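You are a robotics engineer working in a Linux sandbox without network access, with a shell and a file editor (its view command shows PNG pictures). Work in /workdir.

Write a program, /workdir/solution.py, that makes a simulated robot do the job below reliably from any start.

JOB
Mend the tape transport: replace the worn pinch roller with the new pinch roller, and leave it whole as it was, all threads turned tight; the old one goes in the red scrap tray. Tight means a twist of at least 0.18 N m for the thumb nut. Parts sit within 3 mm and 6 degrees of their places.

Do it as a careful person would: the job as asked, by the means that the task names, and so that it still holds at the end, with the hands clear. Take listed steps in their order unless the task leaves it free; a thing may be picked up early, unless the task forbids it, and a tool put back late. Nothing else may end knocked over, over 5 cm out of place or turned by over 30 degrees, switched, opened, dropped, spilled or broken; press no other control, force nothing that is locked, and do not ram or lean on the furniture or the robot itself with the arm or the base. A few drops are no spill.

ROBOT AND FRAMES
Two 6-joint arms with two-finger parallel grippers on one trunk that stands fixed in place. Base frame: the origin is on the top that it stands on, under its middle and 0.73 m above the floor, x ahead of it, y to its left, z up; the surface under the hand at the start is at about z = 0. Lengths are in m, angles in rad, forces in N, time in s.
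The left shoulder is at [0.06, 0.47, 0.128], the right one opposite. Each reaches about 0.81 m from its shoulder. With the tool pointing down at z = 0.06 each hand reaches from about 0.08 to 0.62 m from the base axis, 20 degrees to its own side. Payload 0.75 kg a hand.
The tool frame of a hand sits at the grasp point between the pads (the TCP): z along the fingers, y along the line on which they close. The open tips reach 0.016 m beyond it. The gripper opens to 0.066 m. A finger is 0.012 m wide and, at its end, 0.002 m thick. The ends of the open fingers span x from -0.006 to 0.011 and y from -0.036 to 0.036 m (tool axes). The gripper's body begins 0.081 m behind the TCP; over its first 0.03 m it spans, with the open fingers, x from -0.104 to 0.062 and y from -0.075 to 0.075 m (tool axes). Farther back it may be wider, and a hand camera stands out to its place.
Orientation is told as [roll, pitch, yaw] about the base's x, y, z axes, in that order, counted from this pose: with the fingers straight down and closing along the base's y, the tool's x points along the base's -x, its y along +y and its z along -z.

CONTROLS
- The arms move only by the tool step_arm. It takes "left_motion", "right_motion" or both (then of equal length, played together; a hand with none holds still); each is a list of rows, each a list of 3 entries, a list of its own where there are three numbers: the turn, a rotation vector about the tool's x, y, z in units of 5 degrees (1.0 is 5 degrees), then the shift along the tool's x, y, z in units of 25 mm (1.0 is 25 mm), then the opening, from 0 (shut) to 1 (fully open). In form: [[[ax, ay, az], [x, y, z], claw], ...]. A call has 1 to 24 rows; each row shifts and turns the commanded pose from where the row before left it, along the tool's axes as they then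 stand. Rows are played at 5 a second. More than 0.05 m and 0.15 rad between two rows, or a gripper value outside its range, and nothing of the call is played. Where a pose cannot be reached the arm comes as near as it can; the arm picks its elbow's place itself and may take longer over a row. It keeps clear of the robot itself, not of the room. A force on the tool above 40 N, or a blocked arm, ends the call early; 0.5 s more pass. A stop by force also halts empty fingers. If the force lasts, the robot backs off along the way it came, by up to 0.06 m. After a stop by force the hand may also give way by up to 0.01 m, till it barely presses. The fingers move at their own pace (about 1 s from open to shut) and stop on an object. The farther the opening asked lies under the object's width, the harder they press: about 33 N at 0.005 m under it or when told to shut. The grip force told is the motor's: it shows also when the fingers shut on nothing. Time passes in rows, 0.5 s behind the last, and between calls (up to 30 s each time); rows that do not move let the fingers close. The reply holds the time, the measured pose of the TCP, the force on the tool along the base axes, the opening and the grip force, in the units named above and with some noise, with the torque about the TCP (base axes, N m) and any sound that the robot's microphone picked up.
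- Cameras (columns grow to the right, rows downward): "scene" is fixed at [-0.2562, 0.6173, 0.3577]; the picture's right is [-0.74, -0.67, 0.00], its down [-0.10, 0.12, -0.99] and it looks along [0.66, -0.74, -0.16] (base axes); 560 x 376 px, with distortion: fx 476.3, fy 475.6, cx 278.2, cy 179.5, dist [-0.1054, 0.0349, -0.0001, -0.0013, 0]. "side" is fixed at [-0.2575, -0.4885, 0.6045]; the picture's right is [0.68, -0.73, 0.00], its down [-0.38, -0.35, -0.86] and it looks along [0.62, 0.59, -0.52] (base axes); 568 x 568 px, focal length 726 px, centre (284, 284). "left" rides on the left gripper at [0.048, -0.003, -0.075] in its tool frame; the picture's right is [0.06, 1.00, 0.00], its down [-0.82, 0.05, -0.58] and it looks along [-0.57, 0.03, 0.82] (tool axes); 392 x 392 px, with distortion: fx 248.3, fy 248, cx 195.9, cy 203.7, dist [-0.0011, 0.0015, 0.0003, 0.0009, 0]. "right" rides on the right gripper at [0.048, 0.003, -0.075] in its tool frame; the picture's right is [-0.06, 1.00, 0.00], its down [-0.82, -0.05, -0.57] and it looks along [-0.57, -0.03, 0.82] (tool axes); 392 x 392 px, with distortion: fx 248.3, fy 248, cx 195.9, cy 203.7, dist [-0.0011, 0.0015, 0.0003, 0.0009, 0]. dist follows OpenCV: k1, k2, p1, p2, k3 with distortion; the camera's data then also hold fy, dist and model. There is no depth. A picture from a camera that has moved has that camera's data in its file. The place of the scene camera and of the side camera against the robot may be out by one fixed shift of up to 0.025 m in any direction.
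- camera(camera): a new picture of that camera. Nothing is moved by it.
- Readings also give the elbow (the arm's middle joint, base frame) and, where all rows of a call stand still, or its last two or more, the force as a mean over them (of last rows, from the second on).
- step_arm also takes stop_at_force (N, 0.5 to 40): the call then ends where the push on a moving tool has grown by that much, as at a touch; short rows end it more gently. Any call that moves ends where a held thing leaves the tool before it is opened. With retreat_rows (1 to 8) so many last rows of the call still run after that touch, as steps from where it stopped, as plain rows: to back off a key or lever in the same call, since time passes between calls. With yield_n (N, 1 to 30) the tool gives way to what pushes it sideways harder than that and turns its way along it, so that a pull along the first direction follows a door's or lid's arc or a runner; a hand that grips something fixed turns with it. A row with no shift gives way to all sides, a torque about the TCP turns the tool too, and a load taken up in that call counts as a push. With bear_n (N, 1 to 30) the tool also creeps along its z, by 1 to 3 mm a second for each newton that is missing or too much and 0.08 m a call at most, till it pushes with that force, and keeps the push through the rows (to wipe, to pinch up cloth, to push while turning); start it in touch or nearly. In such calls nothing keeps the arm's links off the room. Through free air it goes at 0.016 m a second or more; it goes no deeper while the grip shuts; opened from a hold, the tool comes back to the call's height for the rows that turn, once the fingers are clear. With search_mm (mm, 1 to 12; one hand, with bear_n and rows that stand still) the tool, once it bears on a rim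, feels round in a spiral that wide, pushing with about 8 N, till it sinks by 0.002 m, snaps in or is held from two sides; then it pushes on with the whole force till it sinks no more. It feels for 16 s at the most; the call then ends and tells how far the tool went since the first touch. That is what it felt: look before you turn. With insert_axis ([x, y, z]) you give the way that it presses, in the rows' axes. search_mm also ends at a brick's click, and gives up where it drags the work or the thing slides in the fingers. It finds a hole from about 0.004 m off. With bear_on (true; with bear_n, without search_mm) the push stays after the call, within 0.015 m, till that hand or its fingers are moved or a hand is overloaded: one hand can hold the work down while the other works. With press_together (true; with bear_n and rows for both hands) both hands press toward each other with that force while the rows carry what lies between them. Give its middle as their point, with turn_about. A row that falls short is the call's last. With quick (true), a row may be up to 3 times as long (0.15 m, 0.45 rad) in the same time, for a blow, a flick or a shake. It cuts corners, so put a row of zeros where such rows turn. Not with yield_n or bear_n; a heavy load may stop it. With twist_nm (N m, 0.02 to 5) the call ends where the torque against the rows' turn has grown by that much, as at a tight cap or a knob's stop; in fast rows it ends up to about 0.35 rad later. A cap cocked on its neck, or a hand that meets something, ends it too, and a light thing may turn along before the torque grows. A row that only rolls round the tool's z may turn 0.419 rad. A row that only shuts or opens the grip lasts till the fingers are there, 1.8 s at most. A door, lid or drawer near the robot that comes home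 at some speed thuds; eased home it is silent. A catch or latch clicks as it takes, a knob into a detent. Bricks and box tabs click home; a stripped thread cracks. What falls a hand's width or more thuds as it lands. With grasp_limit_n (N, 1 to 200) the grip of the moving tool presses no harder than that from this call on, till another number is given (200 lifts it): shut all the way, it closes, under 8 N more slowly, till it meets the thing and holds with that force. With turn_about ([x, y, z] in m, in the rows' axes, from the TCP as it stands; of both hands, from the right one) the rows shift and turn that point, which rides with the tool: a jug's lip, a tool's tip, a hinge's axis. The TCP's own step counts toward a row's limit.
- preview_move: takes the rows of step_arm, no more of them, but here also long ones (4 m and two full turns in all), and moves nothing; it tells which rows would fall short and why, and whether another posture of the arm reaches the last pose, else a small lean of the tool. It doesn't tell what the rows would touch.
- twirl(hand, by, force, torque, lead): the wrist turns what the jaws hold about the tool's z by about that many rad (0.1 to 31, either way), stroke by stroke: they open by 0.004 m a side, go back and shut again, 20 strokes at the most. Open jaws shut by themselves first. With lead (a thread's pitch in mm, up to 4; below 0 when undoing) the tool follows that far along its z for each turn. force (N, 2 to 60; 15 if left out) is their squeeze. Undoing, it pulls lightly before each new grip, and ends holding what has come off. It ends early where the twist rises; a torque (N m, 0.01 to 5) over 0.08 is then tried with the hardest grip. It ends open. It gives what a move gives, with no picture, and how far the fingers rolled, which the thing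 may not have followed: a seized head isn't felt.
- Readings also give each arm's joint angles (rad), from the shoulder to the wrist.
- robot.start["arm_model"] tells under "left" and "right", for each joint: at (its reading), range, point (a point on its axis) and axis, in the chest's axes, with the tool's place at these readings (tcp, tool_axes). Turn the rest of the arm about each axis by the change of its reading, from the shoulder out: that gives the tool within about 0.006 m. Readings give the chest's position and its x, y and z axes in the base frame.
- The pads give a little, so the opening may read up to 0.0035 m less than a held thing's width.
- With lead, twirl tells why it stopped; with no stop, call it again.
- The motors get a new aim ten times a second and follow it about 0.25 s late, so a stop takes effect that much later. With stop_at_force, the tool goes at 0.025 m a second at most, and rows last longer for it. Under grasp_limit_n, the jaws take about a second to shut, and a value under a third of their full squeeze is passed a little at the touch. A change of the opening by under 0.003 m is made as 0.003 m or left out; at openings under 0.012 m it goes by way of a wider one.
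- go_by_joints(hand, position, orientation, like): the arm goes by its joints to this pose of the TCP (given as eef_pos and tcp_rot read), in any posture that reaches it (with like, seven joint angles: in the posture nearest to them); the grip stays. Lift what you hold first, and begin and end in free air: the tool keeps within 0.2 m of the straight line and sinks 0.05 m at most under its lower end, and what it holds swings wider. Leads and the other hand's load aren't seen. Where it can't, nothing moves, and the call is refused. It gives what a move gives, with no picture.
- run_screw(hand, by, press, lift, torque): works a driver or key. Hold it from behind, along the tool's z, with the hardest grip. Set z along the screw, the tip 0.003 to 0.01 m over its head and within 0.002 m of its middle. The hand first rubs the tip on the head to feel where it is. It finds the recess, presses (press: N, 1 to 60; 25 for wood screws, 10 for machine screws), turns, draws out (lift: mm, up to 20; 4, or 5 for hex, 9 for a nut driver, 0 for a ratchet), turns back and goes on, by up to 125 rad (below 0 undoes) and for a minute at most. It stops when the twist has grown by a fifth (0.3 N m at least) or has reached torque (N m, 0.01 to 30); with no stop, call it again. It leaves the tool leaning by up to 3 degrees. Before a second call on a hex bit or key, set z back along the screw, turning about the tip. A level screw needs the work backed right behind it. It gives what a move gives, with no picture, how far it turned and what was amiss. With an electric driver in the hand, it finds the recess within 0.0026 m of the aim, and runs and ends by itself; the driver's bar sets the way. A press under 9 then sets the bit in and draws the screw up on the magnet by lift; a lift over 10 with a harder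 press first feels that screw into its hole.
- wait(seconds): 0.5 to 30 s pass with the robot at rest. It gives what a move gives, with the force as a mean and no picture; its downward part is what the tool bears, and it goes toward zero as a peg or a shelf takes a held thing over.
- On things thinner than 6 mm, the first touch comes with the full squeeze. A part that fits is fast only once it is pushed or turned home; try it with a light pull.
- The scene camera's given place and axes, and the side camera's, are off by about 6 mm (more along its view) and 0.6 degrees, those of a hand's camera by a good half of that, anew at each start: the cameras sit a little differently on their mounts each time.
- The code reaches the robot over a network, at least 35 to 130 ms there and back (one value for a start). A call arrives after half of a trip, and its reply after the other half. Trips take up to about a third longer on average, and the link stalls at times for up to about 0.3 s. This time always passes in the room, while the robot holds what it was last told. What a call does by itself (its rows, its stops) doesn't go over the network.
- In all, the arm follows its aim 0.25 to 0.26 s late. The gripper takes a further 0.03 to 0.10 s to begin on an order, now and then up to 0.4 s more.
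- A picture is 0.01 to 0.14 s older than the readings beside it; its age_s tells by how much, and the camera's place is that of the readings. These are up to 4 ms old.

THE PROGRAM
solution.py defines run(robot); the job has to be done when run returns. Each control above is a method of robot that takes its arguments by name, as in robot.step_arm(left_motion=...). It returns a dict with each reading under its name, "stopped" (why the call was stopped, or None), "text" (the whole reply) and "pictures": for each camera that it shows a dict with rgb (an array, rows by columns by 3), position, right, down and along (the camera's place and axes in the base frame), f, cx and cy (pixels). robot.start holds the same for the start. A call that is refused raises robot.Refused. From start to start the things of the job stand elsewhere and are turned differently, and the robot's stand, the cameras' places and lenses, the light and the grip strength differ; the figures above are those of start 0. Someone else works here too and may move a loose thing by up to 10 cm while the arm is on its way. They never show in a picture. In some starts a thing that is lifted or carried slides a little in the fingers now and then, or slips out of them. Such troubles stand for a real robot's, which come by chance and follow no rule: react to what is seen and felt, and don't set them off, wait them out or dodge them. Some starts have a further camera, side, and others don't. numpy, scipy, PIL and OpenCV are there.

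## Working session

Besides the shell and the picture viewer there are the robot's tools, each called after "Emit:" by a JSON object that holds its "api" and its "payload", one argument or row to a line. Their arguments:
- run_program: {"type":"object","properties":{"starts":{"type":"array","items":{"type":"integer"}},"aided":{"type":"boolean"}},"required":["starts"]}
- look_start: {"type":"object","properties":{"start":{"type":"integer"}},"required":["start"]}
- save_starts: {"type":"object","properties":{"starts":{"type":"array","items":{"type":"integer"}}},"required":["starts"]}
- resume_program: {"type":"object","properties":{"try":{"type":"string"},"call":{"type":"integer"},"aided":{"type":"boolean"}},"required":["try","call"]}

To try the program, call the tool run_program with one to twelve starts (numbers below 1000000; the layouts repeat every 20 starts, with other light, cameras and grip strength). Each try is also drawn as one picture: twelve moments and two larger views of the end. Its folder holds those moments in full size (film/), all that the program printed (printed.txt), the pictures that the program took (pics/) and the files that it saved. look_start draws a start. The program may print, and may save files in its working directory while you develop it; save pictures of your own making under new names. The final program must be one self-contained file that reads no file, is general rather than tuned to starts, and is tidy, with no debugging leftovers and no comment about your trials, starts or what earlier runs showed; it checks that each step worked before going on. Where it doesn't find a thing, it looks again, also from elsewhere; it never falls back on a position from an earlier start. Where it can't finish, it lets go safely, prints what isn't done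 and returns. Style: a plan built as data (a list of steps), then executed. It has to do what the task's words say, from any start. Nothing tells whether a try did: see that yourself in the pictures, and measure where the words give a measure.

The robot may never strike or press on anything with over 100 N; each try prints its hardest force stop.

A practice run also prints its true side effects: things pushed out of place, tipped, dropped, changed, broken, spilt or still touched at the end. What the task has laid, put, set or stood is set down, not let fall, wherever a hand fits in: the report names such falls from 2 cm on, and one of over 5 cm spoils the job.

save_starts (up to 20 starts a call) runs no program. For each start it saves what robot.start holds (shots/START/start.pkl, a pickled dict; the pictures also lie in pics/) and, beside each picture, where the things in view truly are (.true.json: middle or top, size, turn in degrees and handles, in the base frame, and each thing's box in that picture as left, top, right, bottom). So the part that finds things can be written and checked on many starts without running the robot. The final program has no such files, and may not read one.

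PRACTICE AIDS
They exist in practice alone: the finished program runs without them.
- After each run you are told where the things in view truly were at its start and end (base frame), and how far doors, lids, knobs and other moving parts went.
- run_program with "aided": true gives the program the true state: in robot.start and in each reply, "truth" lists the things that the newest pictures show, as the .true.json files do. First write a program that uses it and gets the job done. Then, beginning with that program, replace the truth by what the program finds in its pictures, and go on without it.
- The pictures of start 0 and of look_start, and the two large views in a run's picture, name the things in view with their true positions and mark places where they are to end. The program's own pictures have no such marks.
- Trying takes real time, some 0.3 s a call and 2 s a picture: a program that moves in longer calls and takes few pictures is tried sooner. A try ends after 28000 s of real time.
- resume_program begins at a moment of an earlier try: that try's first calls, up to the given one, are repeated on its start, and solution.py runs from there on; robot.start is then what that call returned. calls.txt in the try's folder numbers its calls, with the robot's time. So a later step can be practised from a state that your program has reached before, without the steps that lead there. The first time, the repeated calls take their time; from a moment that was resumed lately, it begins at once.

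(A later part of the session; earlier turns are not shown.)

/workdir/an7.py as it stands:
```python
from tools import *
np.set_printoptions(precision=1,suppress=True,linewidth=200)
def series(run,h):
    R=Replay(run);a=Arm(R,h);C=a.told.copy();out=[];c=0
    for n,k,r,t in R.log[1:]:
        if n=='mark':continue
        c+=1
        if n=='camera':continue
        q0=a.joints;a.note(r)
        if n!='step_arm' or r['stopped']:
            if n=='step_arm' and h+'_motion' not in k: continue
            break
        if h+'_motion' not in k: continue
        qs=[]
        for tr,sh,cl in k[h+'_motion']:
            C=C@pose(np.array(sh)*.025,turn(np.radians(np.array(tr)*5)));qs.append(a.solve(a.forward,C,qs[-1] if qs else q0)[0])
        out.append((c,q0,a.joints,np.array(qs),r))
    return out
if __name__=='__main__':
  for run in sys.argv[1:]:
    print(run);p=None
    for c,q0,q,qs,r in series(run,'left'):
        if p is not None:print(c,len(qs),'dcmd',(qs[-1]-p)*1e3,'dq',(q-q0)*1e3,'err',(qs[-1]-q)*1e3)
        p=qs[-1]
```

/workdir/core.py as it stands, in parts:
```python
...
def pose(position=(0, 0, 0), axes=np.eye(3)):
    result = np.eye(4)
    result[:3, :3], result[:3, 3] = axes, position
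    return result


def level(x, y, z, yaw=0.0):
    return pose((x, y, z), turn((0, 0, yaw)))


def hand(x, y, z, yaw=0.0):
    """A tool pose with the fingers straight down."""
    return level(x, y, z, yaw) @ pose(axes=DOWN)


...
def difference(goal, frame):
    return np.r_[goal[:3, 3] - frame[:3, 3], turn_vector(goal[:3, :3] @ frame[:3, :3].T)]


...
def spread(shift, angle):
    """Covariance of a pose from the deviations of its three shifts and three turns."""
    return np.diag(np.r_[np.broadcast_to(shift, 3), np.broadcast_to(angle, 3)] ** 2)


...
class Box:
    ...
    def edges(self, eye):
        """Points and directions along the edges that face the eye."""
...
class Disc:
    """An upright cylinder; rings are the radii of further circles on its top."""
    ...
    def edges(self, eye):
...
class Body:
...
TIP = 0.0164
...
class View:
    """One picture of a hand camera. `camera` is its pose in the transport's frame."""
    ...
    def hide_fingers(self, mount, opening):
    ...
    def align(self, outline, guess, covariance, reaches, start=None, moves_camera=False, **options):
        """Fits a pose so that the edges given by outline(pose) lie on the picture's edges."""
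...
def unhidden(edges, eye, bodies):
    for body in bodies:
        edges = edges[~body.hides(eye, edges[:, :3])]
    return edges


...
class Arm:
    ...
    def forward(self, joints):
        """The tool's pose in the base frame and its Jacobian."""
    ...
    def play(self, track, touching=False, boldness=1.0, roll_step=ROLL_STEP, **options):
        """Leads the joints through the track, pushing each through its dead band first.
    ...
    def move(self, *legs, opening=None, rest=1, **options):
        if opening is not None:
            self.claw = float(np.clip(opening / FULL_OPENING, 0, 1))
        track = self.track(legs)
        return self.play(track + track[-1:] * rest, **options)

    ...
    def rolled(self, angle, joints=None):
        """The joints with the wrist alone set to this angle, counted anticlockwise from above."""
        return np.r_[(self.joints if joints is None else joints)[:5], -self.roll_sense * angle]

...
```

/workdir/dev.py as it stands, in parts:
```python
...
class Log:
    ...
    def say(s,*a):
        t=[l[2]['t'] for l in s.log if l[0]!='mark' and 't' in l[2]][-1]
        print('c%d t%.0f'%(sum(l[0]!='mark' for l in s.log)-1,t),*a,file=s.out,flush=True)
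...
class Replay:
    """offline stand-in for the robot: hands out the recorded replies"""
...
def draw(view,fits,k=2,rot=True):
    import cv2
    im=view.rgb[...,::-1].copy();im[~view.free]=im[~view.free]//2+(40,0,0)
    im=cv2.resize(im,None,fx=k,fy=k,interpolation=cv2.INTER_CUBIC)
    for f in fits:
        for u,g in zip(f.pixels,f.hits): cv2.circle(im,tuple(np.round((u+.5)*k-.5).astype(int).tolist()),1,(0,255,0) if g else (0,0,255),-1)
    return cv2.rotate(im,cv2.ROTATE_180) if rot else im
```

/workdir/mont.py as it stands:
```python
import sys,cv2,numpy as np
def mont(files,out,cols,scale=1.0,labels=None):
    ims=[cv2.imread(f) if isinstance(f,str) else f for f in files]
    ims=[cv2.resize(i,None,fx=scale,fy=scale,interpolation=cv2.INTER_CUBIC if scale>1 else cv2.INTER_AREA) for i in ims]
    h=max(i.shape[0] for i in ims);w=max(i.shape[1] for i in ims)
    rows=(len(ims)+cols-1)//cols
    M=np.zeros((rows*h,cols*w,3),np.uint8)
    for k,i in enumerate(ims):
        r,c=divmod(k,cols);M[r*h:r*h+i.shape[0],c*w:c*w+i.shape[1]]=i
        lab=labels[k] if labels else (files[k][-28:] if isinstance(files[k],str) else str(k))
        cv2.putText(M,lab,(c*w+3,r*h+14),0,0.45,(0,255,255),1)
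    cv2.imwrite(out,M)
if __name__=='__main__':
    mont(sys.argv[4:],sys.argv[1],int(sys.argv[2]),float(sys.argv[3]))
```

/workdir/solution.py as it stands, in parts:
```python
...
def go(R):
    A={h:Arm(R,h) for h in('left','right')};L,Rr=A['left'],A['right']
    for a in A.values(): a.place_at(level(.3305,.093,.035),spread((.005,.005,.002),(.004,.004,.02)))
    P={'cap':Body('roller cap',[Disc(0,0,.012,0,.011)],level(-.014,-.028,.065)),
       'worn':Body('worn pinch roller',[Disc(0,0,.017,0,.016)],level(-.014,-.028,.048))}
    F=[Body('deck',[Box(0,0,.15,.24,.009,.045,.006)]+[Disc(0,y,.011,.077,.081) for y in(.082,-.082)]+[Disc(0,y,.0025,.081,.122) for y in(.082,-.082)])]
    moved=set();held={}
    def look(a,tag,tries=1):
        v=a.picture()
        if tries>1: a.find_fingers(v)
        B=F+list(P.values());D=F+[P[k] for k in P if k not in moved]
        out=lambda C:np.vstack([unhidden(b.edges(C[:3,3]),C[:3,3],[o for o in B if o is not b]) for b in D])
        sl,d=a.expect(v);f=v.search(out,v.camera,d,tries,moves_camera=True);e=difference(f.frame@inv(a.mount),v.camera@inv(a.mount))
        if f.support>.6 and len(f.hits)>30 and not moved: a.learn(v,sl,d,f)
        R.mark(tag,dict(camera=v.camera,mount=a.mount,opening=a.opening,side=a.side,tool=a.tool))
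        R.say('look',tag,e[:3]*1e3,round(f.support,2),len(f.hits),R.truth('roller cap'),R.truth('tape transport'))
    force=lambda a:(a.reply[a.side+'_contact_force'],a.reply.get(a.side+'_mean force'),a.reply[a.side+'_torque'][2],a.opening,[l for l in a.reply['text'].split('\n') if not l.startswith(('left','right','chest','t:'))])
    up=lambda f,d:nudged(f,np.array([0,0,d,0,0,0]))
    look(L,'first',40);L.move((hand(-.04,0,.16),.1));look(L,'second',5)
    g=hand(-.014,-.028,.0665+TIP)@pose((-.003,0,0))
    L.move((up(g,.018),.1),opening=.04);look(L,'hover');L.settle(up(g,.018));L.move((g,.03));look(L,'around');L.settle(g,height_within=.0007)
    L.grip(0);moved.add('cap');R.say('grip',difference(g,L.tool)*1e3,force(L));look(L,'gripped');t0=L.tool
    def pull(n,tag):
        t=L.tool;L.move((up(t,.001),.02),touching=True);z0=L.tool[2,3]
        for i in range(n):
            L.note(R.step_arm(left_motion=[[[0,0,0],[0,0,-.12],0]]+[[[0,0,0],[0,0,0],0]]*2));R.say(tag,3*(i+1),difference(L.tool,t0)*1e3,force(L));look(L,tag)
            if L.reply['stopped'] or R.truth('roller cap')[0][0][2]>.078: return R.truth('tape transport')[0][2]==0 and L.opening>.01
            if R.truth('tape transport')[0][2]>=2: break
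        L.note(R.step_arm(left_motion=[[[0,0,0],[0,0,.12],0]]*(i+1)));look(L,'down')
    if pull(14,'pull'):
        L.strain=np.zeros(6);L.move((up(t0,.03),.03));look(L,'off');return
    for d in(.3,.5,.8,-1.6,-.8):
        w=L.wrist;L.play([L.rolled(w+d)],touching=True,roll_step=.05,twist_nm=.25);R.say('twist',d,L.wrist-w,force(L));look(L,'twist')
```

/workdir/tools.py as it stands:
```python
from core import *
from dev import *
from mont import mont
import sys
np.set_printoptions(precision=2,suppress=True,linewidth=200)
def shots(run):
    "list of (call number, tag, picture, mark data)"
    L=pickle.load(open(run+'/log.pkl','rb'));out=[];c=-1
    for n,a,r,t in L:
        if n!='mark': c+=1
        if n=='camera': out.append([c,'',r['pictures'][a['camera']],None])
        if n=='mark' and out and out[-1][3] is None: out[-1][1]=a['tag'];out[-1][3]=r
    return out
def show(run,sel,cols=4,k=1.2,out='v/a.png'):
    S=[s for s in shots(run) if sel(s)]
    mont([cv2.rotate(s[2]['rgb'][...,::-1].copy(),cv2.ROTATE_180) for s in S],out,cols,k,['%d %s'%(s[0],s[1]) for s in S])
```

```bash
cd /workdir; cut -c1-260 runs/007_start0/log.txt | sed 's/look //'
```

```text
c1 t312 first [-1.7 -7.6 24.8] 0.39 397 [([0.319, 0.064, 0.07], -88.0, 0)] [([0.332, 0.092, 0.066], -88.0, 0)]
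c3 t317 second [ 10.    0.8 -11.6] 0.5 259 [([0.319, 0.064, 0.07], -88.0, 0)] [([0.332, 0.092, 0.066], -88.0, 0)]
c5 t319 hover [  3.3   1.  -10. ] 0.36 142 [([0.319, 0.064, 0.07], -88.0, 0)] [([0.332, 0.092, 0.066], -88.0, 0)]
c7 t322 around [2.8 3.1 0.5] 0.42 134 [([0.319, 0.064, 0.07], -88.0, 0)] [([0.332, 0.092, 0.066], -88.0, 0)]
c12 t326 grip [ 0.9 -0.5  1.2  0.   0.  -0. ] ([8.9, -15.9, 1.3], [9.8, -16.65, 1.45], 0.0, 0.0, [])
c13 t326 gripped [ 1.1  0.7 -2.7] 0.56 50 [([0.319, 0.064, 0.07], -88.0, 0)] [([0.332, 0.092, 0.066], -88.0, 0)]
c15 t328 pull 3 [-0.6  1.6  0.7  5.   4.  -0. ] ([0.1, -0.4, -7.4], [-0.08, -0.63, -6.98], 0.03, 0.0, [])
c16 t328 pull [-0.   0.8  2.6] 0.51 53 [([0.319, 0.064, 0.07], -88.0, 0)] [([0.332, 0.092, 0.066], -88.0, 0)]
c17 t330 pull 6 [-0.6  2.3  2.7  7.   5.  -0. ] ([-0.4, 0.0, -7.6], [-0.91, 0.94, -8.05], 0.03, 0.0, [])
c18 t330 pull [ 1.   0.  -1.5] 0.48 52 [([0.319, 0.064, 0.07], -88.0, 0)] [([0.332, 0.092, 0.066], -88.0, 0)]
c19 t331 pull 9 [-0.2  1.5  6.6  5.   5.  -0. ] ([-1.4, 0.6, -6.9], [-1.21, 1.31, -8.04], -0.01, 0.0, [])
c20 t331 pull [-2.8  0.   9.8] 0.53 57 [([0.319, 0.064, 0.07], -88.0, 0)] [([0.332, 0.092, 0.066], -88.0, 0)]
c21 t332 pull 12 [-0.2  1.6  9.9  7.   5.  -0. ] ([-1.5, 1.1, -8.0], [-0.84, 0.95, -7.46], 0.04, 0.0, [])
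c22 t332 pull [ 1.5  0.2 -3.3] 0.54 54 [([0.319, 0.064, 0.07], -88.0, 0)] [([0.332, 0.092, 0.066], -88.0, 0)]
c23 t334 pull 15 [ 0.1  1.7 12.6  7.   5.  -0. ] ([-1.1, 0.3, -7.0], [-1.61, 0.56, -7.67], 0.03, 0.0, [])
c24 t334 pull [-0.2  0.   1.6] 0.51 61 [([0.319, 0.064, 0.07], -88.0, 0)] [([0.332, 0.092, 0.066], -88.0, 0)]
c25 t335 pull 18 [-0.1  2.1 17.   5.   5.  -0. ] ([-0.7, 1.9, -7.7], [-0.81, 0.54, -7.1], 0.01, 0.0, [])
c26 t335 pull [-1.3  0.3  9.3] 0.56 68 [([0.319, 0.064, 0.07], -88.0, 0)] [([0.332, 0.092, 0.066], -88.0, 0)]
c27 t336 pull 21 [ 0.5  1.7 20.3  3.   3.  -0. ] ([-1.1, 1.1, -8.2], [-1.88, 1.84, -7.34], 0.03, 0.0, [])
c28 t336 pull [ 1.2  0.2 -0.4] 0.43 69 [([0.319, 0.064, 0.07], -88.0, 0)] [([0.332, 0.092, 0.066], -88.0, 0)]
c29 t338 pull 24 [ 0.4  1.8 22.1  5.   5.  -0. ] ([-1.0, 1.5, -8.0], [-1.4, 1.15, -7.63], 0.0, 0.0, [])
c30 t338 pull [ 2.   0.2 -0.3] 0.46 68 [([0.319, 0.064, 0.07], -88.0, 0)] [([0.332, 0.092, 0.066], -88.0, 0)]
c31 t339 pull 27 [ 0.3  2.2 24.5  7.   5.  -0. ] ([-0.4, 0.9, -8.4], [-0.95, 1.1, -7.76], 0.02, 0.0, [])
c32 t339 pull [ 1.3  0.1 -1.4] 0.54 67 [([0.319, 0.064, 0.07], -88.0, 0)] [([0.332, 0.092, 0.066], -88.0, 0)]
c33 t340 pull 30 [ 0.3  2.3 27.6  7.   5.  -0. ] ([-0.7, 0.8, -8.3], [-0.77, 0.87, -7.52], 0.02, 0.0, [])
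c34 t340 pull [ 0.3 -0.8 -2. ] 0.46 72 [([0.319, 0.064, 0.07], -88.0, 0)] [([0.332, 0.092, 0.066], -88.0, 0)]
c35 t342 pull 33 [ 0.5  2.  30.8  5.   5.   2. ] ([-0.9, 0.6, -7.5], [-0.9, 0.85, -7.75], 0.04, 0.0, [])
c36 t342 pull [-0.  -1.4 -2.1] 0.39 87 [([0.319, 0.064, 0.07], -88.0, 0)] [([0.332, 0.092, 0.066], -88.0, 0)]
c37 t343 pull 36 [ 0.3  2.2 34.3  5.   5.   2. ] ([-0.8, 1.7, -6.8], [-0.67, 0.95, -7.45], -0.02, 0.0, [])
c38 t343 pull [ 0.2 -0.2  2. ] 0.36 105 [([0.319, 0.064, 0.07], -88.0, 0)] [([0.332, 0.092, 0.066], -88.0, 0)]
c39 t344 pull 39 [ 0.5  2.  37.2  3.   3.   2. ] ([-1.6, 1.9, -7.9], [-1.29, 1.89, -7.71], 0.06, 0.0, [])
c40 t344 pull [ 1.1 -0.3  1.7] 0.36 111 [([0.319, 0.064, 0.07], -88.0, 0)] [([0.332, 0.092, 0.066], -88.0, 0)]
c41 t346 pull 42 [ 0.4  2.1 40.   5.   5.   2. ] ([-1.2, 0.9, -7.5], [-0.87, 1.54, -7.78], 0.01, 0.0, [])
c42 t346 pull [ 0.8 -0.5  1.5] 0.36 122 [([0.319, 0.064, 0.07], -88.0, 0)] [([0.332, 0.092, 0.066], -88.0, 0)]
c44 t349 down [1.6 0.8 0.8] 0.5 64 [([0.319, 0.064, 0.07], -88.0, 0)] [([0.332, 0.092, 0.066], -88.0, 0)]
c45 t352 twist 0.3 0.2944050978664985 ([0.1, 0.3, 1.0], None, -0.05, 0.0, [])
c46 t352 twist [-0.2  1.5  6.5] 0.34 128 [([0.319, 0.064, 0.07], -88.0, 0)] [([0.332, 0.092, 0.066], -88.0, 0)]
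c47 t354 twist 0.5 0.4980178886046238 ([2.8, -3.7, 0.5], None, 0.03, 0.0, [])
c48 t354 twist [ 0.2  0.4 -4.4] 0.21 131 [([0.319, 0.064, 0.07], -88.0, 0)] [([0.332, 0.092, 0.066], -88.0, 0)]
c49 t360 twist 0.8 0.7871243104315768 ([5.2, -9.6, 5.0], None, -0.08, 0.0, [])
c50 t360 twist [-0.6  1.6  1.3] 0.47 90 [([0.319, 0.064, 0.07], -88.0, 0)] [([0.332, 0.092, 0.066], -88.0, 0)]
c52 t368 twist -1.6 -1.5909360863565127 ([0.8, -1.5, -0.1], None, 0.1, 0.0, [])
c53 t368 twist [ 1.5 -0.4 -2.7] 0.48 52 [([0.319, 0.064, 0.07], -88.0, 0)] [([0.332, 0.092, 0.066], -88.0, 0)]
c54 t372 twist -0.8 -0.7997689591411594 ([5.2, -8.0, 3.3], None, 0.04, 0.0, [])
c55 t372 twist [-2.7 -0.5  3.5] 0.45 64 [([0.319, 0.064, 0.07], -88.0, 0)] [([0.332, 0.092, 0.066], -88.0, 0)]
```

```bash
cd /workdir && python3 - <<'E'
from tools import *
S=shots('runs/007_start0')[:4]
ims=[]
F=[Body('deck',[Box(0,0,.15,.24,.009,.045,.006)]+[Disc(0,y,.011,.077,.081) for y in(.082,-.082)]+[Disc(0,y,.0025,.081,.122) for y in(.082,-.082)]),Body('c',[Disc(0,0,.012,0,.011)],level(-.014,-.028,.065)),Body('w',[Disc(0,0,.017,0,.016)],level(-.014,-.028,.048))]
O=[s for s in shots('runs/006_start0') if s[0] in(198,200,202,204)]
for s in S+O:
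    v=View(s[2]);v.camera=s[3]['camera'];v.hide_fingers(s[3]['mount'],s[3]['opening'])
    out=lambda C:np.vstack([unhidden(b.edges(C[:3,3]),C[:3,3],[o for o in F if o is not b]) for b in F])
    f=v.align(out,v.camera,spread(1e-5,1e-5),(3,),moves_camera=True);ims.append(draw(v,[f],1));print(s[0],f.support,s[3]['mount'][:3,3]*1e3)
mont(ims,'v/a.png',4,1.2)
E
```

```text
1 0.1769041769041769 [ 47.78  -1.22 -73.38]
3 0.08540925266903915 [ 47.78  -1.24 -73.47]
5 0.2236024844720497 [ 47.78  -1.24 -73.47]
7 0.34782608695652173 [ 47.78  -1.24 -73.47]
198 0.9166666666666666 [ 47.79  -1.08 -73.36]
200 0.849624060150376 [ 47.79  -1.08 -73.36]
202 0.9177215189873418 [ 47.79  -1.08 -73.36]
204 0.9312977099236641 [ 47.79  -1.08 -73.36]
```

View /workdir/v/a.png

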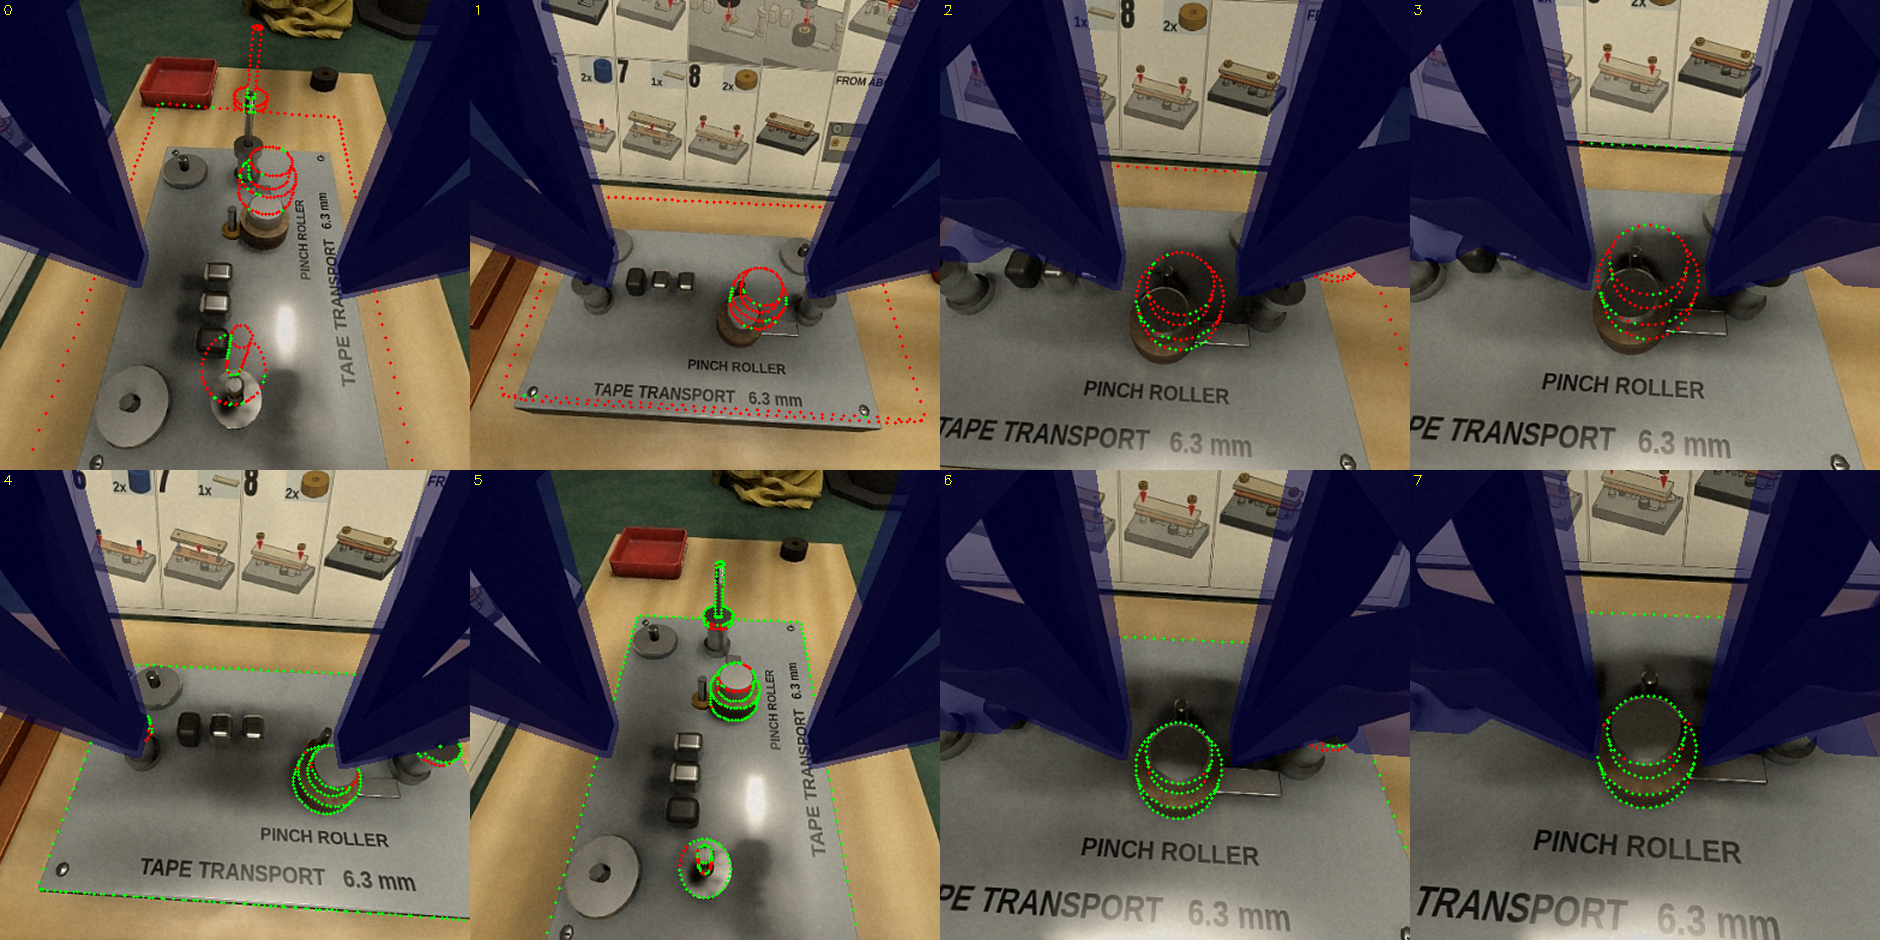

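```bash
cd /workdir && sed -i "s/level(.3305,.093,.035)/level(.332,.092,0,.035)/; s/        R.mark(tag,dict(camera=v.camera,mount=a.mount,opening=a.opening,side/        if f.support<.6 and not moved: raise Trouble('fit')\n&/" solution.py && sed -i "s/R.say('look',tag,e\[:3\]\*1e3,round(f.support,2),len(f.hits),/R.say(tag,round(f.support,2),/" solution.py
```

```text
(no output)
```

Emit:
{"api": "resume_program", "payload": {
  "try": "006_start0",
  "call": 199,
  "aided": true
}}

```text
start 0: the program ran to its end; ended at 366 s after 45 calls; force stops 0; side effects: none; picture: runs/008_start0/film.png
truly, at the start (base frame, m): tape guide middle [0.335, 0.172, 0.063], turned -90.0 degrees; tape guide middle [0.335, 0.008, 0.063], turned -90.0 degrees; new pinch roller middle [0.246, -0.205, 0.017], turned -21.0 degrees; roller cap middle [0.321, 0.062, 0.07], turned -90.0 degrees; head shield middle [0.335, 0.09, 0.088], turned -90.0 degrees; cover spacer middle [0.335, 0.172, 0.092], turned -90.0 degrees; head cover middle [0.335, 0.09, 0.105], turned -90.0 degrees; thumb nut middle [0.335, 0.172, 0.118], turned -90.0 degrees; thumb nut middle [0.335, 0.008, 0.118], turned -90.0 degrees; worn pinch roller middle [0.321, 0.062, 0.056], turned -90.0 degrees; scrap top [0.43, -0.175, 0.013], turned -90.0 degrees; tape transport middle [0.335, 0.09, 0.066], turned -90.0 degrees; tape transport work board middle [0.335, 0.09, 0.005], turned -90.0 degrees; red scrap tray middle [0.43, -0.175, 0.02], turned -90.0 degrees; tape transport leaflet middle [0.605, 0.09, 0.133], turned -90.0 degrees
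truly, at the end (base frame, m): tape guide middle [0.328, 0.177, 0.063], turned -91.0 degrees; tape guide middle [0.325, 0.013, 0.063], turned -91.0 degrees; new pinch roller middle [0.246, -0.205, 0.017], turned -21.0 degrees; roller cap middle [0.313, 0.067, 0.07], turned -90.0 degrees; head shield middle [0.343, 0.285, 0.017], turned 1.0 degrees; cover spacer middle [0.202, 0.269, 0.016], turned -88.0 degrees; cover spacer middle [0.205, 0.215, 0.016], turned -89.0 degrees; head cover middle [0.342, 0.376, 0.015], turned 1.0 degrees; thumb nut middle [0.202, 0.38, 0.016], turned 135.0 degrees; thumb nut middle [0.204, 0.324, 0.016], turned 163.0 degrees; worn pinch roller middle [0.313, 0.067, 0.056], turned -91.0 degrees; scrap top [0.43, -0.175, 0.013], turned -90.0 degrees; tape transport middle [0.327, 0.095, 0.066], turned -91.0 degrees; tape transport work board middle [0.335, 0.09, 0.005], turned -90.0 degrees; red scrap tray middle [0.43, -0.175, 0.02], turned -90.0 degrees; tape transport leaflet middle [0.605, 0.09, 0.133], turned -90.0 degrees
```

```bash
cd /workdir; cut -c1-260 runs/008_start0/log.txt
```

```text
c1 t312 first 0.88 [([0.319, 0.064, 0.07], -88.0, 0)] [([0.332, 0.092, 0.066], -88.0, 0)]
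c3 t317 second 0.92 [([0.319, 0.064, 0.07], -88.0, 0)] [([0.332, 0.092, 0.066], -88.0, 0)]
c5 t319 hover 0.91 [([0.319, 0.064, 0.07], -88.0, 0)] [([0.332, 0.092, 0.066], -88.0, 0)]
c11 t325 around 0.93 [([0.319, 0.064, 0.07], -88.0, 0)] [([0.332, 0.092, 0.066], -88.0, 0)]
c16 t329 grip [ 1.5  0.3 -0.   7.9  0.   0.3] ([9.9, -14.0, -0.7], [6.81, -10.13, -1.84], 0.04, 0.023, [])
c17 t329 gripped 0.94 [([0.319, 0.064, 0.07], -88.0, 0)] [([0.332, 0.092, 0.066], -88.0, 0)]
c19 t332 pull 3 [-2.1  0.8 -0.1  9.1  4.7 -2.1] ([-5.0, 4.2, -15.2], [-2.99, 3.04, -14.43], -0.02, 0.023, [])
c20 t332 pull 0.98 [([0.316, 0.065, 0.07], -89.0, 0)] [([0.33, 0.093, 0.066], -89.0, 0)]
c21 t333 pull 6 [-3.3  1.6  0.  15.3  8.3 -4.1] ([-3.6, 2.7, -15.2], [-4.27, 3.44, -16.07], 0.0, 0.023, [])
c22 t333 pull 0.48 [([0.315, 0.066, 0.07], -89.0, 0)] [([0.329, 0.094, 0.066], -90.0, 0)]
c23 t334 pull 9 [-4.9  2.6  1.  23.5 14.9 -4.2] ([-9.4, 11.2, -19.6], [-9.82, 10.6, -18.99], 0.03, 0.023, [])
c24 t334 pull 0.39 [([0.313, 0.067, 0.07], -89.0, 0)] [([0.328, 0.095, 0.066], -90.0, 0)]
c25 t336 pull 12 [-4.8  2.7  3.1 24.4 15.7 -3. ] ([-9.6, 11.2, -22.8], [-9.67, 12.04, -22.11], 0.05, 0.0229, [])
c26 t336 pull 0.57 [([0.313, 0.067, 0.07], -89.0, 0)] [([0.328, 0.095, 0.066], -90.0, 0)]
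c27 t337 pull 15 [-4.8  2.7  4.7 26.5 17.5 -2.9] ([-8.6, 9.2, -23.8], [-9.28, 10.6, -23.14], 0.02, 0.0229, [])
c28 t337 pull 0.51 [([0.313, 0.067, 0.07], -89.0, 0)] [([0.328, 0.095, 0.066], -90.0, 0)]
c29 t338 pull 18 [-4.8  2.7  5.8 29.6 18.3 -4.8] ([-7.2, 7.3, -23.2], [-7.69, 7.27, -23.63], 0.02, 0.0229, [])
c30 t338 pull 0.49 [([0.313, 0.067, 0.07], -89.0, 0)] [([0.327, 0.095, 0.066], -91.0, 0)]
c31 t339 pull 21 [-5.2  3.2  6.9 32.7 21.1 -4.7] ([-6.0, 6.7, -23.0], [-6.9, 5.96, -24.04], 0.04, 0.0224, [])
c32 t339 pull 0.34 [([0.313, 0.067, 0.07], -90.0, 0)] [([0.327, 0.095, 0.066], -91.0, 0)]
c33 t341 pull 24 [-2.2  0.9 24.7  9.   0.7 -2.9] ([4.0, -4.3, 2.9], [-3.02, 2.87, -10.8], -0.02, 0.0, ['stopped in row 3 (left hand): the held thing left the tool; the commanded pose is now the measured one'])
c34 t341 pull 0.45 [([0.313, 0.067, 0.07], -90.0, 0)] [([0.327, 0.095, 0.066], -91.0, 0)]
c35 t343 twist 0.3 0.2907309834553734 ([-4.6, 5.8, -2.8], None, -0.06, 0.0, [])
c36 t343 twist 0.36 [([0.313, 0.067, 0.07], -90.0, 0)] [([0.327, 0.095, 0.066], -91.0, 0)]
c37 t346 twist 0.5 0.4953056374079774 ([2.3, -3.8, 1.7], None, -0.04, 0.0, [])
c38 t346 twist 0.28 [([0.313, 0.067, 0.07], -90.0, 0)] [([0.327, 0.095, 0.066], -91.0, 0)]
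c39 t351 twist 0.8 0.799015758968578 ([-2.2, 3.5, -0.1], None, -0.03, 0.0, [])
c40 t351 twist 0.35 [([0.313, 0.067, 0.07], -90.0, 0)] [([0.327, 0.095, 0.066], -91.0, 0)]
c42 t361 twist -1.6 -1.5874849524506032 ([-0.5, -1.5, 0.1], None, -0.01, 0.0, [])
c43 t361 twist 0.49 [([0.313, 0.067, 0.07], -90.0, 0)] [([0.327, 0.095, 0.066], -91.0, 0)]
c44 t366 twist -0.8 -0.7865767448183999 ([-1.9, 3.8, -1.5], None, 0.07, 0.0, [])
c45 t366 twist 0.42 [([0.313, 0.067, 0.07], -90.0, 0)] [([0.327, 0.095, 0.066], -91.0, 0)]
```

```bash
cd /workdir && python3 - <<'E'
s=open('solution.py').read()
a=s.index("    if pull(14,'pull'):")
s=s[:a]+'''    for d in(.2,.3,.5,.8,1.0):
        w=L.wrist;L.play([L.rolled(w+d)],touching=True,roll_step=.06,twist_nm=.25);R.say('twist',d,round(L.wrist-w,2),difference(L.tool,t0)[:3]*1e3,force(L));look(L,'twist')
        if L.reply['stopped']: break
    if pull(4,'pull'):
        L.strain=np.zeros(6);L.move((up(L.tool,.03),.03));look(L,'off');return
    for d in(-1.4,-1.4,-.5,-.5):
        w=L.wrist;L.play([L.rolled(w+d)],touching=True,roll_step=.06,twist_nm=.25);R.say('twist',d,round(L.wrist-w,2),difference(L.tool,t0)[:3]*1e3,force(L));look(L,'twist')
        if L.reply['stopped']: break
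'''
s=s.replace("g=hand(-.014,-.028,.0665+TIP)@pose((-.003,0,0))","g=hand(-.014,-.028,.066+TIP)@pose((-.001,0,0))")
open('solution.py','w').write(s)
E
```

```text
(no output)
```

Emit:
{"api": "resume_program", "payload": {
  "try": "006_start0",
  "call": 199,
  "aided": true
}}

```text
start 0: the program ran to its end; ended at 373 s after 48 calls; force stops 1, the hardest at 40 N; side effects: dk cap is still touched; picture: runs/009_start0/film.png
truly, at the start (base frame, m): tape guide middle [0.335, 0.172, 0.063], turned -90.0 degrees; tape guide middle [0.335, 0.008, 0.063], turned -90.0 degrees; new pinch roller middle [0.246, -0.205, 0.017], turned -21.0 degrees; roller cap middle [0.321, 0.062, 0.07], turned -90.0 degrees; head shield middle [0.335, 0.09, 0.088], turned -90.0 degrees; cover spacer middle [0.335, 0.172, 0.092], turned -90.0 degrees; head cover middle [0.335, 0.09, 0.105], turned -90.0 degrees; thumb nut middle [0.335, 0.172, 0.118], turned -90.0 degrees; thumb nut middle [0.335, 0.008, 0.118], turned -90.0 degrees; worn pinch roller middle [0.321, 0.062, 0.056], turned -90.0 degrees; scrap top [0.43, -0.175, 0.013], turned -90.0 degrees; tape transport middle [0.335, 0.09, 0.066], turned -90.0 degrees; tape transport work board middle [0.335, 0.09, 0.005], turned -90.0 degrees; red scrap tray middle [0.43, -0.175, 0.02], turned -90.0 degrees; tape transport leaflet middle [0.605, 0.09, 0.133], turned -90.0 degrees
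truly, at the end (base frame, m): tape guide middle [0.329, 0.173, 0.063], turned -88.0 degrees; tape guide middle [0.335, 0.009, 0.063], turned -88.0 degrees; new pinch roller middle [0.246, -0.205, 0.017], turned -21.0 degrees; roller cap middle [0.32, 0.062, 0.07], turned -22.0 degrees; head shield middle [0.343, 0.285, 0.017], turned 1.0 degrees; cover spacer middle [0.202, 0.269, 0.016], turned -88.0 degrees; cover spacer middle [0.205, 0.215, 0.016], turned -89.0 degrees; head cover middle [0.342, 0.376, 0.015], turned 1.0 degrees; thumb nut middle [0.202, 0.38, 0.016], turned 135.0 degrees; thumb nut middle [0.204, 0.324, 0.016], turned 163.0 degrees; worn pinch roller middle [0.319, 0.063, 0.056], turned -88.0 degrees; scrap top [0.43, -0.175, 0.013], turned -90.0 degrees; tape transport middle [0.333, 0.091, 0.066], turned -88.0 degrees; tape transport work board middle [0.335, 0.09, 0.005], turned -90.0 degrees; red scrap tray middle [0.43, -0.175, 0.02], turned -90.0 degrees; tape transport leaflet middle [0.605, 0.09, 0.133], turned -90.0 degrees
```

```bash
cd /workdir; cut -c1-260 runs/009_start0/log.txt
```

```text
c1 t312 first 0.88 [([0.319, 0.064, 0.07], -88.0, 0)] [([0.332, 0.092, 0.066], -88.0, 0)]
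c3 t317 second 0.89 [([0.319, 0.064, 0.07], -88.0, 0)] [([0.332, 0.092, 0.066], -88.0, 0)]
c5 t320 hover 0.93 [([0.319, 0.064, 0.07], -88.0, 0)] [([0.332, 0.092, 0.066], -88.0, 0)]
c11 t325 around 0.93 [([0.319, 0.064, 0.07], -88.0, 0)] [([0.332, 0.092, 0.066], -88.0, 0)]
c16 t329 grip [ 0.6  0.6 -0.5  3.6  2.4  0.3] ([2.3, -3.9, -0.1], [3.47, -4.89, -1.76], -0.03, 0.023, [])
c17 t329 gripped 0.83 [([0.319, 0.064, 0.07], -88.0, 0)] [([0.332, 0.092, 0.066], -88.0, 0)]
c18 t331 twist 0.2 0.19 [-0.1 -0.   0.1] ([4.7, -6.2, -2.8], None, -0.12, 0.023, [])
c19 t331 twist 0.96 [([0.319, 0.064, 0.07], -78.0, 0)] [([0.332, 0.092, 0.066], -88.0, 0)]
c20 t333 twist 0.3 0.29 [-0.  -0.   0.2] ([9.7, -12.9, 0.0], None, -0.06, 0.023, [])
c21 t333 twist 0.83 [([0.319, 0.064, 0.07], -62.0, 0)] [([0.332, 0.092, 0.066], -88.0, 0)]
c22 t336 twist 0.5 0.49 [ 0.1 -0.1  0.5] ([7.0, -8.7, -0.1], None, -0.08, 0.0229, [])
c23 t336 twist 0.8 [([0.319, 0.064, 0.07], -39.0, 0)] [([0.332, 0.092, 0.066], -88.0, 0)]
c24 t340 twist 0.8 0.79 [ 0.4 -0.1  1.2] ([-3.3, 2.6, -7.4], None, -0.09, 0.0226, [])
c25 t340 twist 0.93 [([0.319, 0.064, 0.07], -2.0, 0)] [([0.332, 0.092, 0.066], -88.0, 0)]
c26 t342 twist 1.0 0.3 [ 0.4 -0.   1.4] ([7.5, -13.9, -0.1], None, -0.15, 0.0226, [])
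c27 t342 twist 0.87 [([0.319, 0.064, 0.07], 13.0, 0)] [([0.332, 0.092, 0.066], -88.0, 0)]
c29 t348 pull 3 [-14.7   1.3   2.9  25.7  29.6 -96. ] ([-1.8, 4.5, -2.7], [-2.95, 5.21, -3.33], 0.02, 0.0, ['stops so far: 1, the hardest at 40 N'])
c30 t348 pull 1.0 [([0.319, 0.063, 0.07], -33.0, 0)] [([0.332, 0.091, 0.066], -88.0, 0)]
c31 t349 pull 6 [-15.7   2.5   3.6  31.2  36.1 -94.1] ([-5.1, 7.3, -3.8], [-4.32, 6.03, -4.51], 0.02, 0.0, ['stops so far: 1, the hardest at 40 N'])
c32 t349 pull 1.0 [([0.319, 0.063, 0.07], -33.0, 0)] [([0.332, 0.091, 0.066], -88.0, 0)]
c33 t350 pull 9 [-15.7   2.4   5.8  31.2  36.  -93.9] ([-4.4, 7.2, -5.2], [-5.02, 7.59, -5.27], -0.04, 0.0, ['stops so far: 1, the hardest at 40 N'])
c34 t350 pull 1.0 [([0.319, 0.063, 0.07], -33.0, 0)] [([0.332, 0.091, 0.066], -88.0, 0)]
c35 t352 pull 12 [-15.    1.6   8.4  31.2  36.  -93.6] ([-5.5, 7.2, -5.2], [-5.49, 7.62, -4.97], -0.01, 0.0, ['stops so far: 1, the hardest at 40 N'])
c36 t352 pull 1.0 [([0.319, 0.063, 0.07], -33.0, 0)] [([0.332, 0.091, 0.066], -88.0, 0)]
c38 t353 down 0.98 [([0.319, 0.063, 0.07], -33.0, 0)] [([0.332, 0.091, 0.066], -88.0, 0)]
c40 t360 twist -1.4 -1.4 [-13.6   0.5   4. ] ([1.1, -1.9, 1.5], None, 0.06, 0.0, ['stops so far: 1, the hardest at 40 N'])
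c41 t360 twist 0.94 [([0.319, 0.063, 0.07], -33.0, 0)] [([0.332, 0.091, 0.066], -88.0, 0)]
c43 t366 twist -1.4 -1.38 [-17.    6.8   3.9] ([-5.7, 10.6, 6.0], None, 0.31, 0.0, ['stops so far: 1, the hardest at 40 N'])
c44 t366 twist 0.81 [([0.319, 0.063, 0.07], -33.0, 0)] [([0.332, 0.091, 0.066], -88.0, 0)]
c45 t369 twist -0.5 -0.49 [-16.5  10.6   4.1] ([-5.0, 10.3, 4.2], None, 0.12, 0.0, ['stops so far: 1, the hardest at 40 N'])
c46 t369 twist 0.86 [([0.319, 0.063, 0.07], -30.0, 0)] [([0.332, 0.091, 0.066], -88.0, 0)]
c47 t373 twist -0.5 -0.5 [-14.8  12.3   4.2] ([1.4, -2.2, 5.2], None, 0.06, 0.0, ['stops so far: 1, the hardest at 40 N'])
c48 t373 twist 0.94 [([0.32, 0.062, 0.07], -22.0, 0)] [([0.333, 0.091, 0.066], -88.0, 0)]
```

```bash
cd /workdir
python3 - <<'E'
from an7 import *
np.set_printoptions(precision=2,suppress=True,linewidth=200)
R=Replay('runs/006_start0');a=Arm(R,'left')
S=series('runs/006_start0','left');E=[];T=[];Q=[]
for c,q0,q,qs,r in S:
    J=a.forward(q)[1];w=np.r_[r['left_contact_force'],r['left_torque']]
    E.append(qs[-1]-q);T.append(-J.T@w);Q.append(J[2,1:3])
E=np.array(E);T=np.array(T);Q=np.array(Q);print(len(E))
for j in range(6):
    A=np.c_[T[:,j],np.ones(len(E))]
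    if j in(1,2):A=np.c_[A,Q[:,j-1]]
    x=np.linalg.lstsq(A,E[:,j],rcond=None)[0]
    print(j,'kp',1/x[0],'offs mrad',x[1:]*1e3,'res',np.std(A@x-E[:,j])*1e3,'std',E[:,j].std()*1e3,'tau pct',np.percentile(T[:,j],[5,25,50,75,95]), 'sdratio',T[:,j].std()/E[:,j].std())
E
```

```text
149
0 kp 214.26022262612122 offs mrad [1.24] res 3.4090288514826943 std 3.9050487340439535 tau pct [-0.55 -0.24  0.04  0.27  0.64] sdratio 104.50676821056985
1 kp 271.3471348664345 offs mrad [24.69 81.87] res 12.945015683154434 std 18.146884955386447 tau pct [-3.82 -1.22  0.37  1.89  4.33] sdratio 136.59410099159635
2 kp 831.7320136111293 offs mrad [ 7.34 13.14] res 6.407869813457521 std 7.39692587067387 tau pct [-5.12 -1.32  1.44  2.6   5.43] sdratio 412.5970041708392
3 kp 182.71277527770312 offs mrad [0.06] res 4.438210657083494 std 4.58253382180889 tau pct [-0.33 -0.15 -0.01  0.1   0.3 ] sdratio 45.49382447208458
4 kp 3802.7726494645885 offs mrad [-3.43] res 6.087425375692033 std 6.108251430495967 tau pct [-3.23 -0.17  0.36  1.49  4.16] sdratio 313.7544637151863
5 kp 18.48857847081928 offs mrad [5.14] res 7.641735794349991 std 7.992873354558653 tau pct [-0.06 -0.02  0.    0.03  0.06] sdratio 5.419793592311106
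```

```bash
cd /workdir && python3 - <<'E'
from an7 import *
np.set_printoptions(precision=2,suppress=True,linewidth=200)
R=Replay('runs/006_start0');a=Arm(R,'left')
S=series('runs/006_start0','left');E=[];T=[];Q=[];W=[]
for c,q0,q,qs,r in S:
    J=a.forward(q)[1];w=np.r_[r['left_contact_force'],r['left_torque']]
    E.append(qs[-1]-q);T.append(np.r_[-J[:3,:3].T@w[:3],-J[3:,3:].T@w[3:]]);Q.append(J[2,1:3]);W.append(c)
E=np.array(E);T=np.array(T);Q=np.array(Q)
for i in list(range(0,22))+list(range(100,125)):print(W[i],(E[i]*1e3).round(0),T[i],Q[i])
E
```

```text
3 [  3. -24.   9.  -1.   2.  -0.] [-0.05  0.69  4.42  0.08 -0.33 -0.01] [-0.35 -0.3 ]
5 [  7.  12. -10.  -4.   3.  -4.] [-0.03 -1.3  -4.61 -0.08 -0.06 -0.07] [-0.39 -0.29]
7 [ 6.  7. 12. -0. -8.  9.] [ 0.2   2.41  2.34  0.06 -0.33  0.02] [-0.4  -0.29]
9 [ 0.  5. 11.  1. -0.  2.] [-0.05  1.75  2.08 -0.02 -0.04  0.03] [-0.4  -0.29]
10 [-1.  6. 13.  1. -6. -6.] [ 0.24  2.32  2.48 -0.02 -0.4  -0.01] [-0.4  -0.28]
12 [-3.  6.  8.  1. -2. -3.] [ 0.11  2.32  2.82 -0.04 -0.32 -0.05] [-0.4  -0.28]
13 [ -3. -25.   7.   0.  -6.   2.] [-0.12 -0.82  1.16  0.06 -0.24  0.05] [-0.4  -0.28]
14 [ -4. -23.   8.  -1.  -2.   1.] [-0.27  0.49  4.6   0.08 -0.3   0.01] [-0.4  -0.29]
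15 [ -2. -23.   8.  -1.  -0.  -0.] [ 0.01 -1.04  1.59  0.02  0.33 -0.02] [-0.4  -0.28]
16 [ -3. -27.  -6.  -2.  10.  19.] [-0.54 -5.91 -4.08  0.05  0.37  0.02] [-0.4  -0.28]
18 [  2. -13.   5.  -3.  -0.  -8.] [-0.16  1.18  3.21 -0.07 -0.32  0.01] [-0.4  -0.28]
20 [  3. -12.   3.  -3.   1.   7.] [ 0.27  0.7   3.09  0.01 -0.37 -0.01] [-0.4  -0.28]
21 [  3. -27.   5.  -4.  -2.   7.] [-0.05 -1.14  1.36  0.03  0.03  0.06] [-0.4  -0.28]
22 [  3. -25.   4.  -3.  -3.   9.] [ 0.26 -1.03  1.38  0.05  0.03  0.04] [-0.4  -0.28]
23 [ -2. -30. -12.   1.  -5.  16.] [-0.41 -6.45 -7.52  0.06  0.2   0.05] [-0.4  -0.28]
25 [ -1. -21.   9.   0.  -4.  -3.] [-0.21  0.59  4.54  0.1  -0.28 -0.01] [-0.4  -0.29]
27 [ 2. 14.  3.  1.  0.  5.] [ 0.24  2.09  2.39  0.04 -0.2  -0.01] [-0.4  -0.29]
28 [ 3. 11.  4.  1. -7.  4.] [ 0.64  1.21  0.02 -0.02 -0.33  0.05] [-0.4  -0.29]
29 [ 4. 11.  3.  1. -1.  3.] [ 0.02  2.02  2.51 -0.01 -0.29 -0.04] [-0.4  -0.29]
30 [ 3. 11.  3.  0.  3.  6.] [ 0.34  0.14 -1.02 -0.01  0.33  0.03] [-0.4  -0.29]
31 [  1. -21. -10.   2.  -3.  17.] [ 0.01 -3.63 -3.51  0.12  0.17  0.04] [-0.4  -0.28]
32 [ -1. -20.   8.  -0.  -3. -11.] [-0.22  0.01  3.31 -0.05 -0.27 -0.02] [-0.4  -0.28]
139 [ 6.  8.  7.  1. -2.  5.] [ 0.95  3.7   3.84 -0.09 -0.3   0.  ] [-0.4  -0.27]
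140 [ 7.  8.  7.  1. -7.  5.] [ 1.1   1.44 -0.3  -0.08  0.05 -0.01] [-0.4  -0.27]
141 [ 9.  8.  7.  1. -7.  6.] [ 0.56  4.71  4.66  0.02 -0.55 -0.05] [-0.4  -0.27]
142 [ 8.  8.  8.  4. -7.  8.] [0.92 2.15 0.58 0.02 0.05 0.04] [-0.4  -0.27]
143 [ 5.  8.  7.  4. -5.  5.] [ 0.49  2.15  0.56 -0.06 -0.11  0.01] [-0.4  -0.27]
145 [  3. -25.  -4.   4.  -1.   4.] [ 0.17 -3.1  -2.2   0.06  0.33  0.02] [-0.4  -0.29]
147 [  8.  18.  11.   5. -11.   7.] [ 0.08  1.6   1.96  0.07 -0.34  0.02] [-0.24 -0.22]
149 [  8.  24.  10.  -7. -15.  13.] [-0.51  4.94  2.68  0.11 -0.49 -0.02] [-0.24 -0.21]
150 [ 3. 18. 11. -9.  7.  9.] [-1.4   2.59  2.41  0.1  -0.16  0.04] [-0.25 -0.22]
151 [ 14.  -6. -11.  -2.   7.  18.] [-0.2  -2.1  -2.41 -0.14  0.29 -0.07] [-0.24 -0.25]
153 [  5.   1.  10.   0. -12.   6.] [-0.22 -3.83 -6.53 -0.04  0.34 -0.01] [-0.53 -0.29]
155 [ -2. -41.  22.   6. -12.   1.] [ 0.41  2.79  7.05 -0.02 -0.31 -0.02] [-0.53 -0.29]
157 [ -2. -37.  11.   4.   1.  -1.] [-0.23  1.95  6.16 -0.05  0.01 -0.06] [-0.53 -0.29]
158 [ 0. -3.  9.  3. -6.  7.] [-0.46 -2.38 -4.42 -0.1   0.3  -0.01] [-0.53 -0.29]
160 [  3. -38.  10.   4.  -7.   5.] [ 0.16  0.06  3.72 -0.04 -0.25  0.01] [-0.53 -0.29]
161 [  1. -32.   5.   4.  -1.   1.] [ 0.2   2.01  6.23 -0.09 -0.33 -0.04] [-0.53 -0.3 ]
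162 [ -4. -32.   6.   5.   1.  -1.] [-0.33 -1.1   1.75  0.05  0.34 -0.03] [-0.53 -0.29]
163 [-2. -6.  4.  3.  2.  1.] [-0.58  2.24  3.98  0.09 -0.32 -0.04] [-0.53 -0.3 ]
164 [-3. -9.  9.  5. -6.  0.] [-0.54 -0.37 -2.82 -0.09  0.32  0.  ] [-0.53 -0.29]
166 [-2.  5. -5.  4. -2.  4.] [ 0.05 -3.5  -6.24 -0.11  0.32  0.02] [-0.53 -0.29]
168 [ 7.  9. 13.  4. -3.  7.] [ 0.14  1.93  2.11  0.04 -0.34 -0.01] [-0.29 -0.23]
170 [ 3. 19. 11.  3. -9.  2.] [ 0.51  6.09  5.9  -0.1  -0.5  -0.05] [-0.29 -0.22]
171 [ 4.  9.  9.  2. -3.  8.] [-0.01  1.32  1.83 -0.01  0.01  0.01] [-0.29 -0.22]
172 [  2.  -7. -16.   3.   6.   7.] [ 0.1  -2.   -1.96 -0.06  0.28  0.03] [-0.29 -0.25]
174 [ 0.  9. 10.  3. -3.  3.] [-0.24  1.55  0.87 -0.03 -0.02  0.01] [-0.41 -0.29]
```

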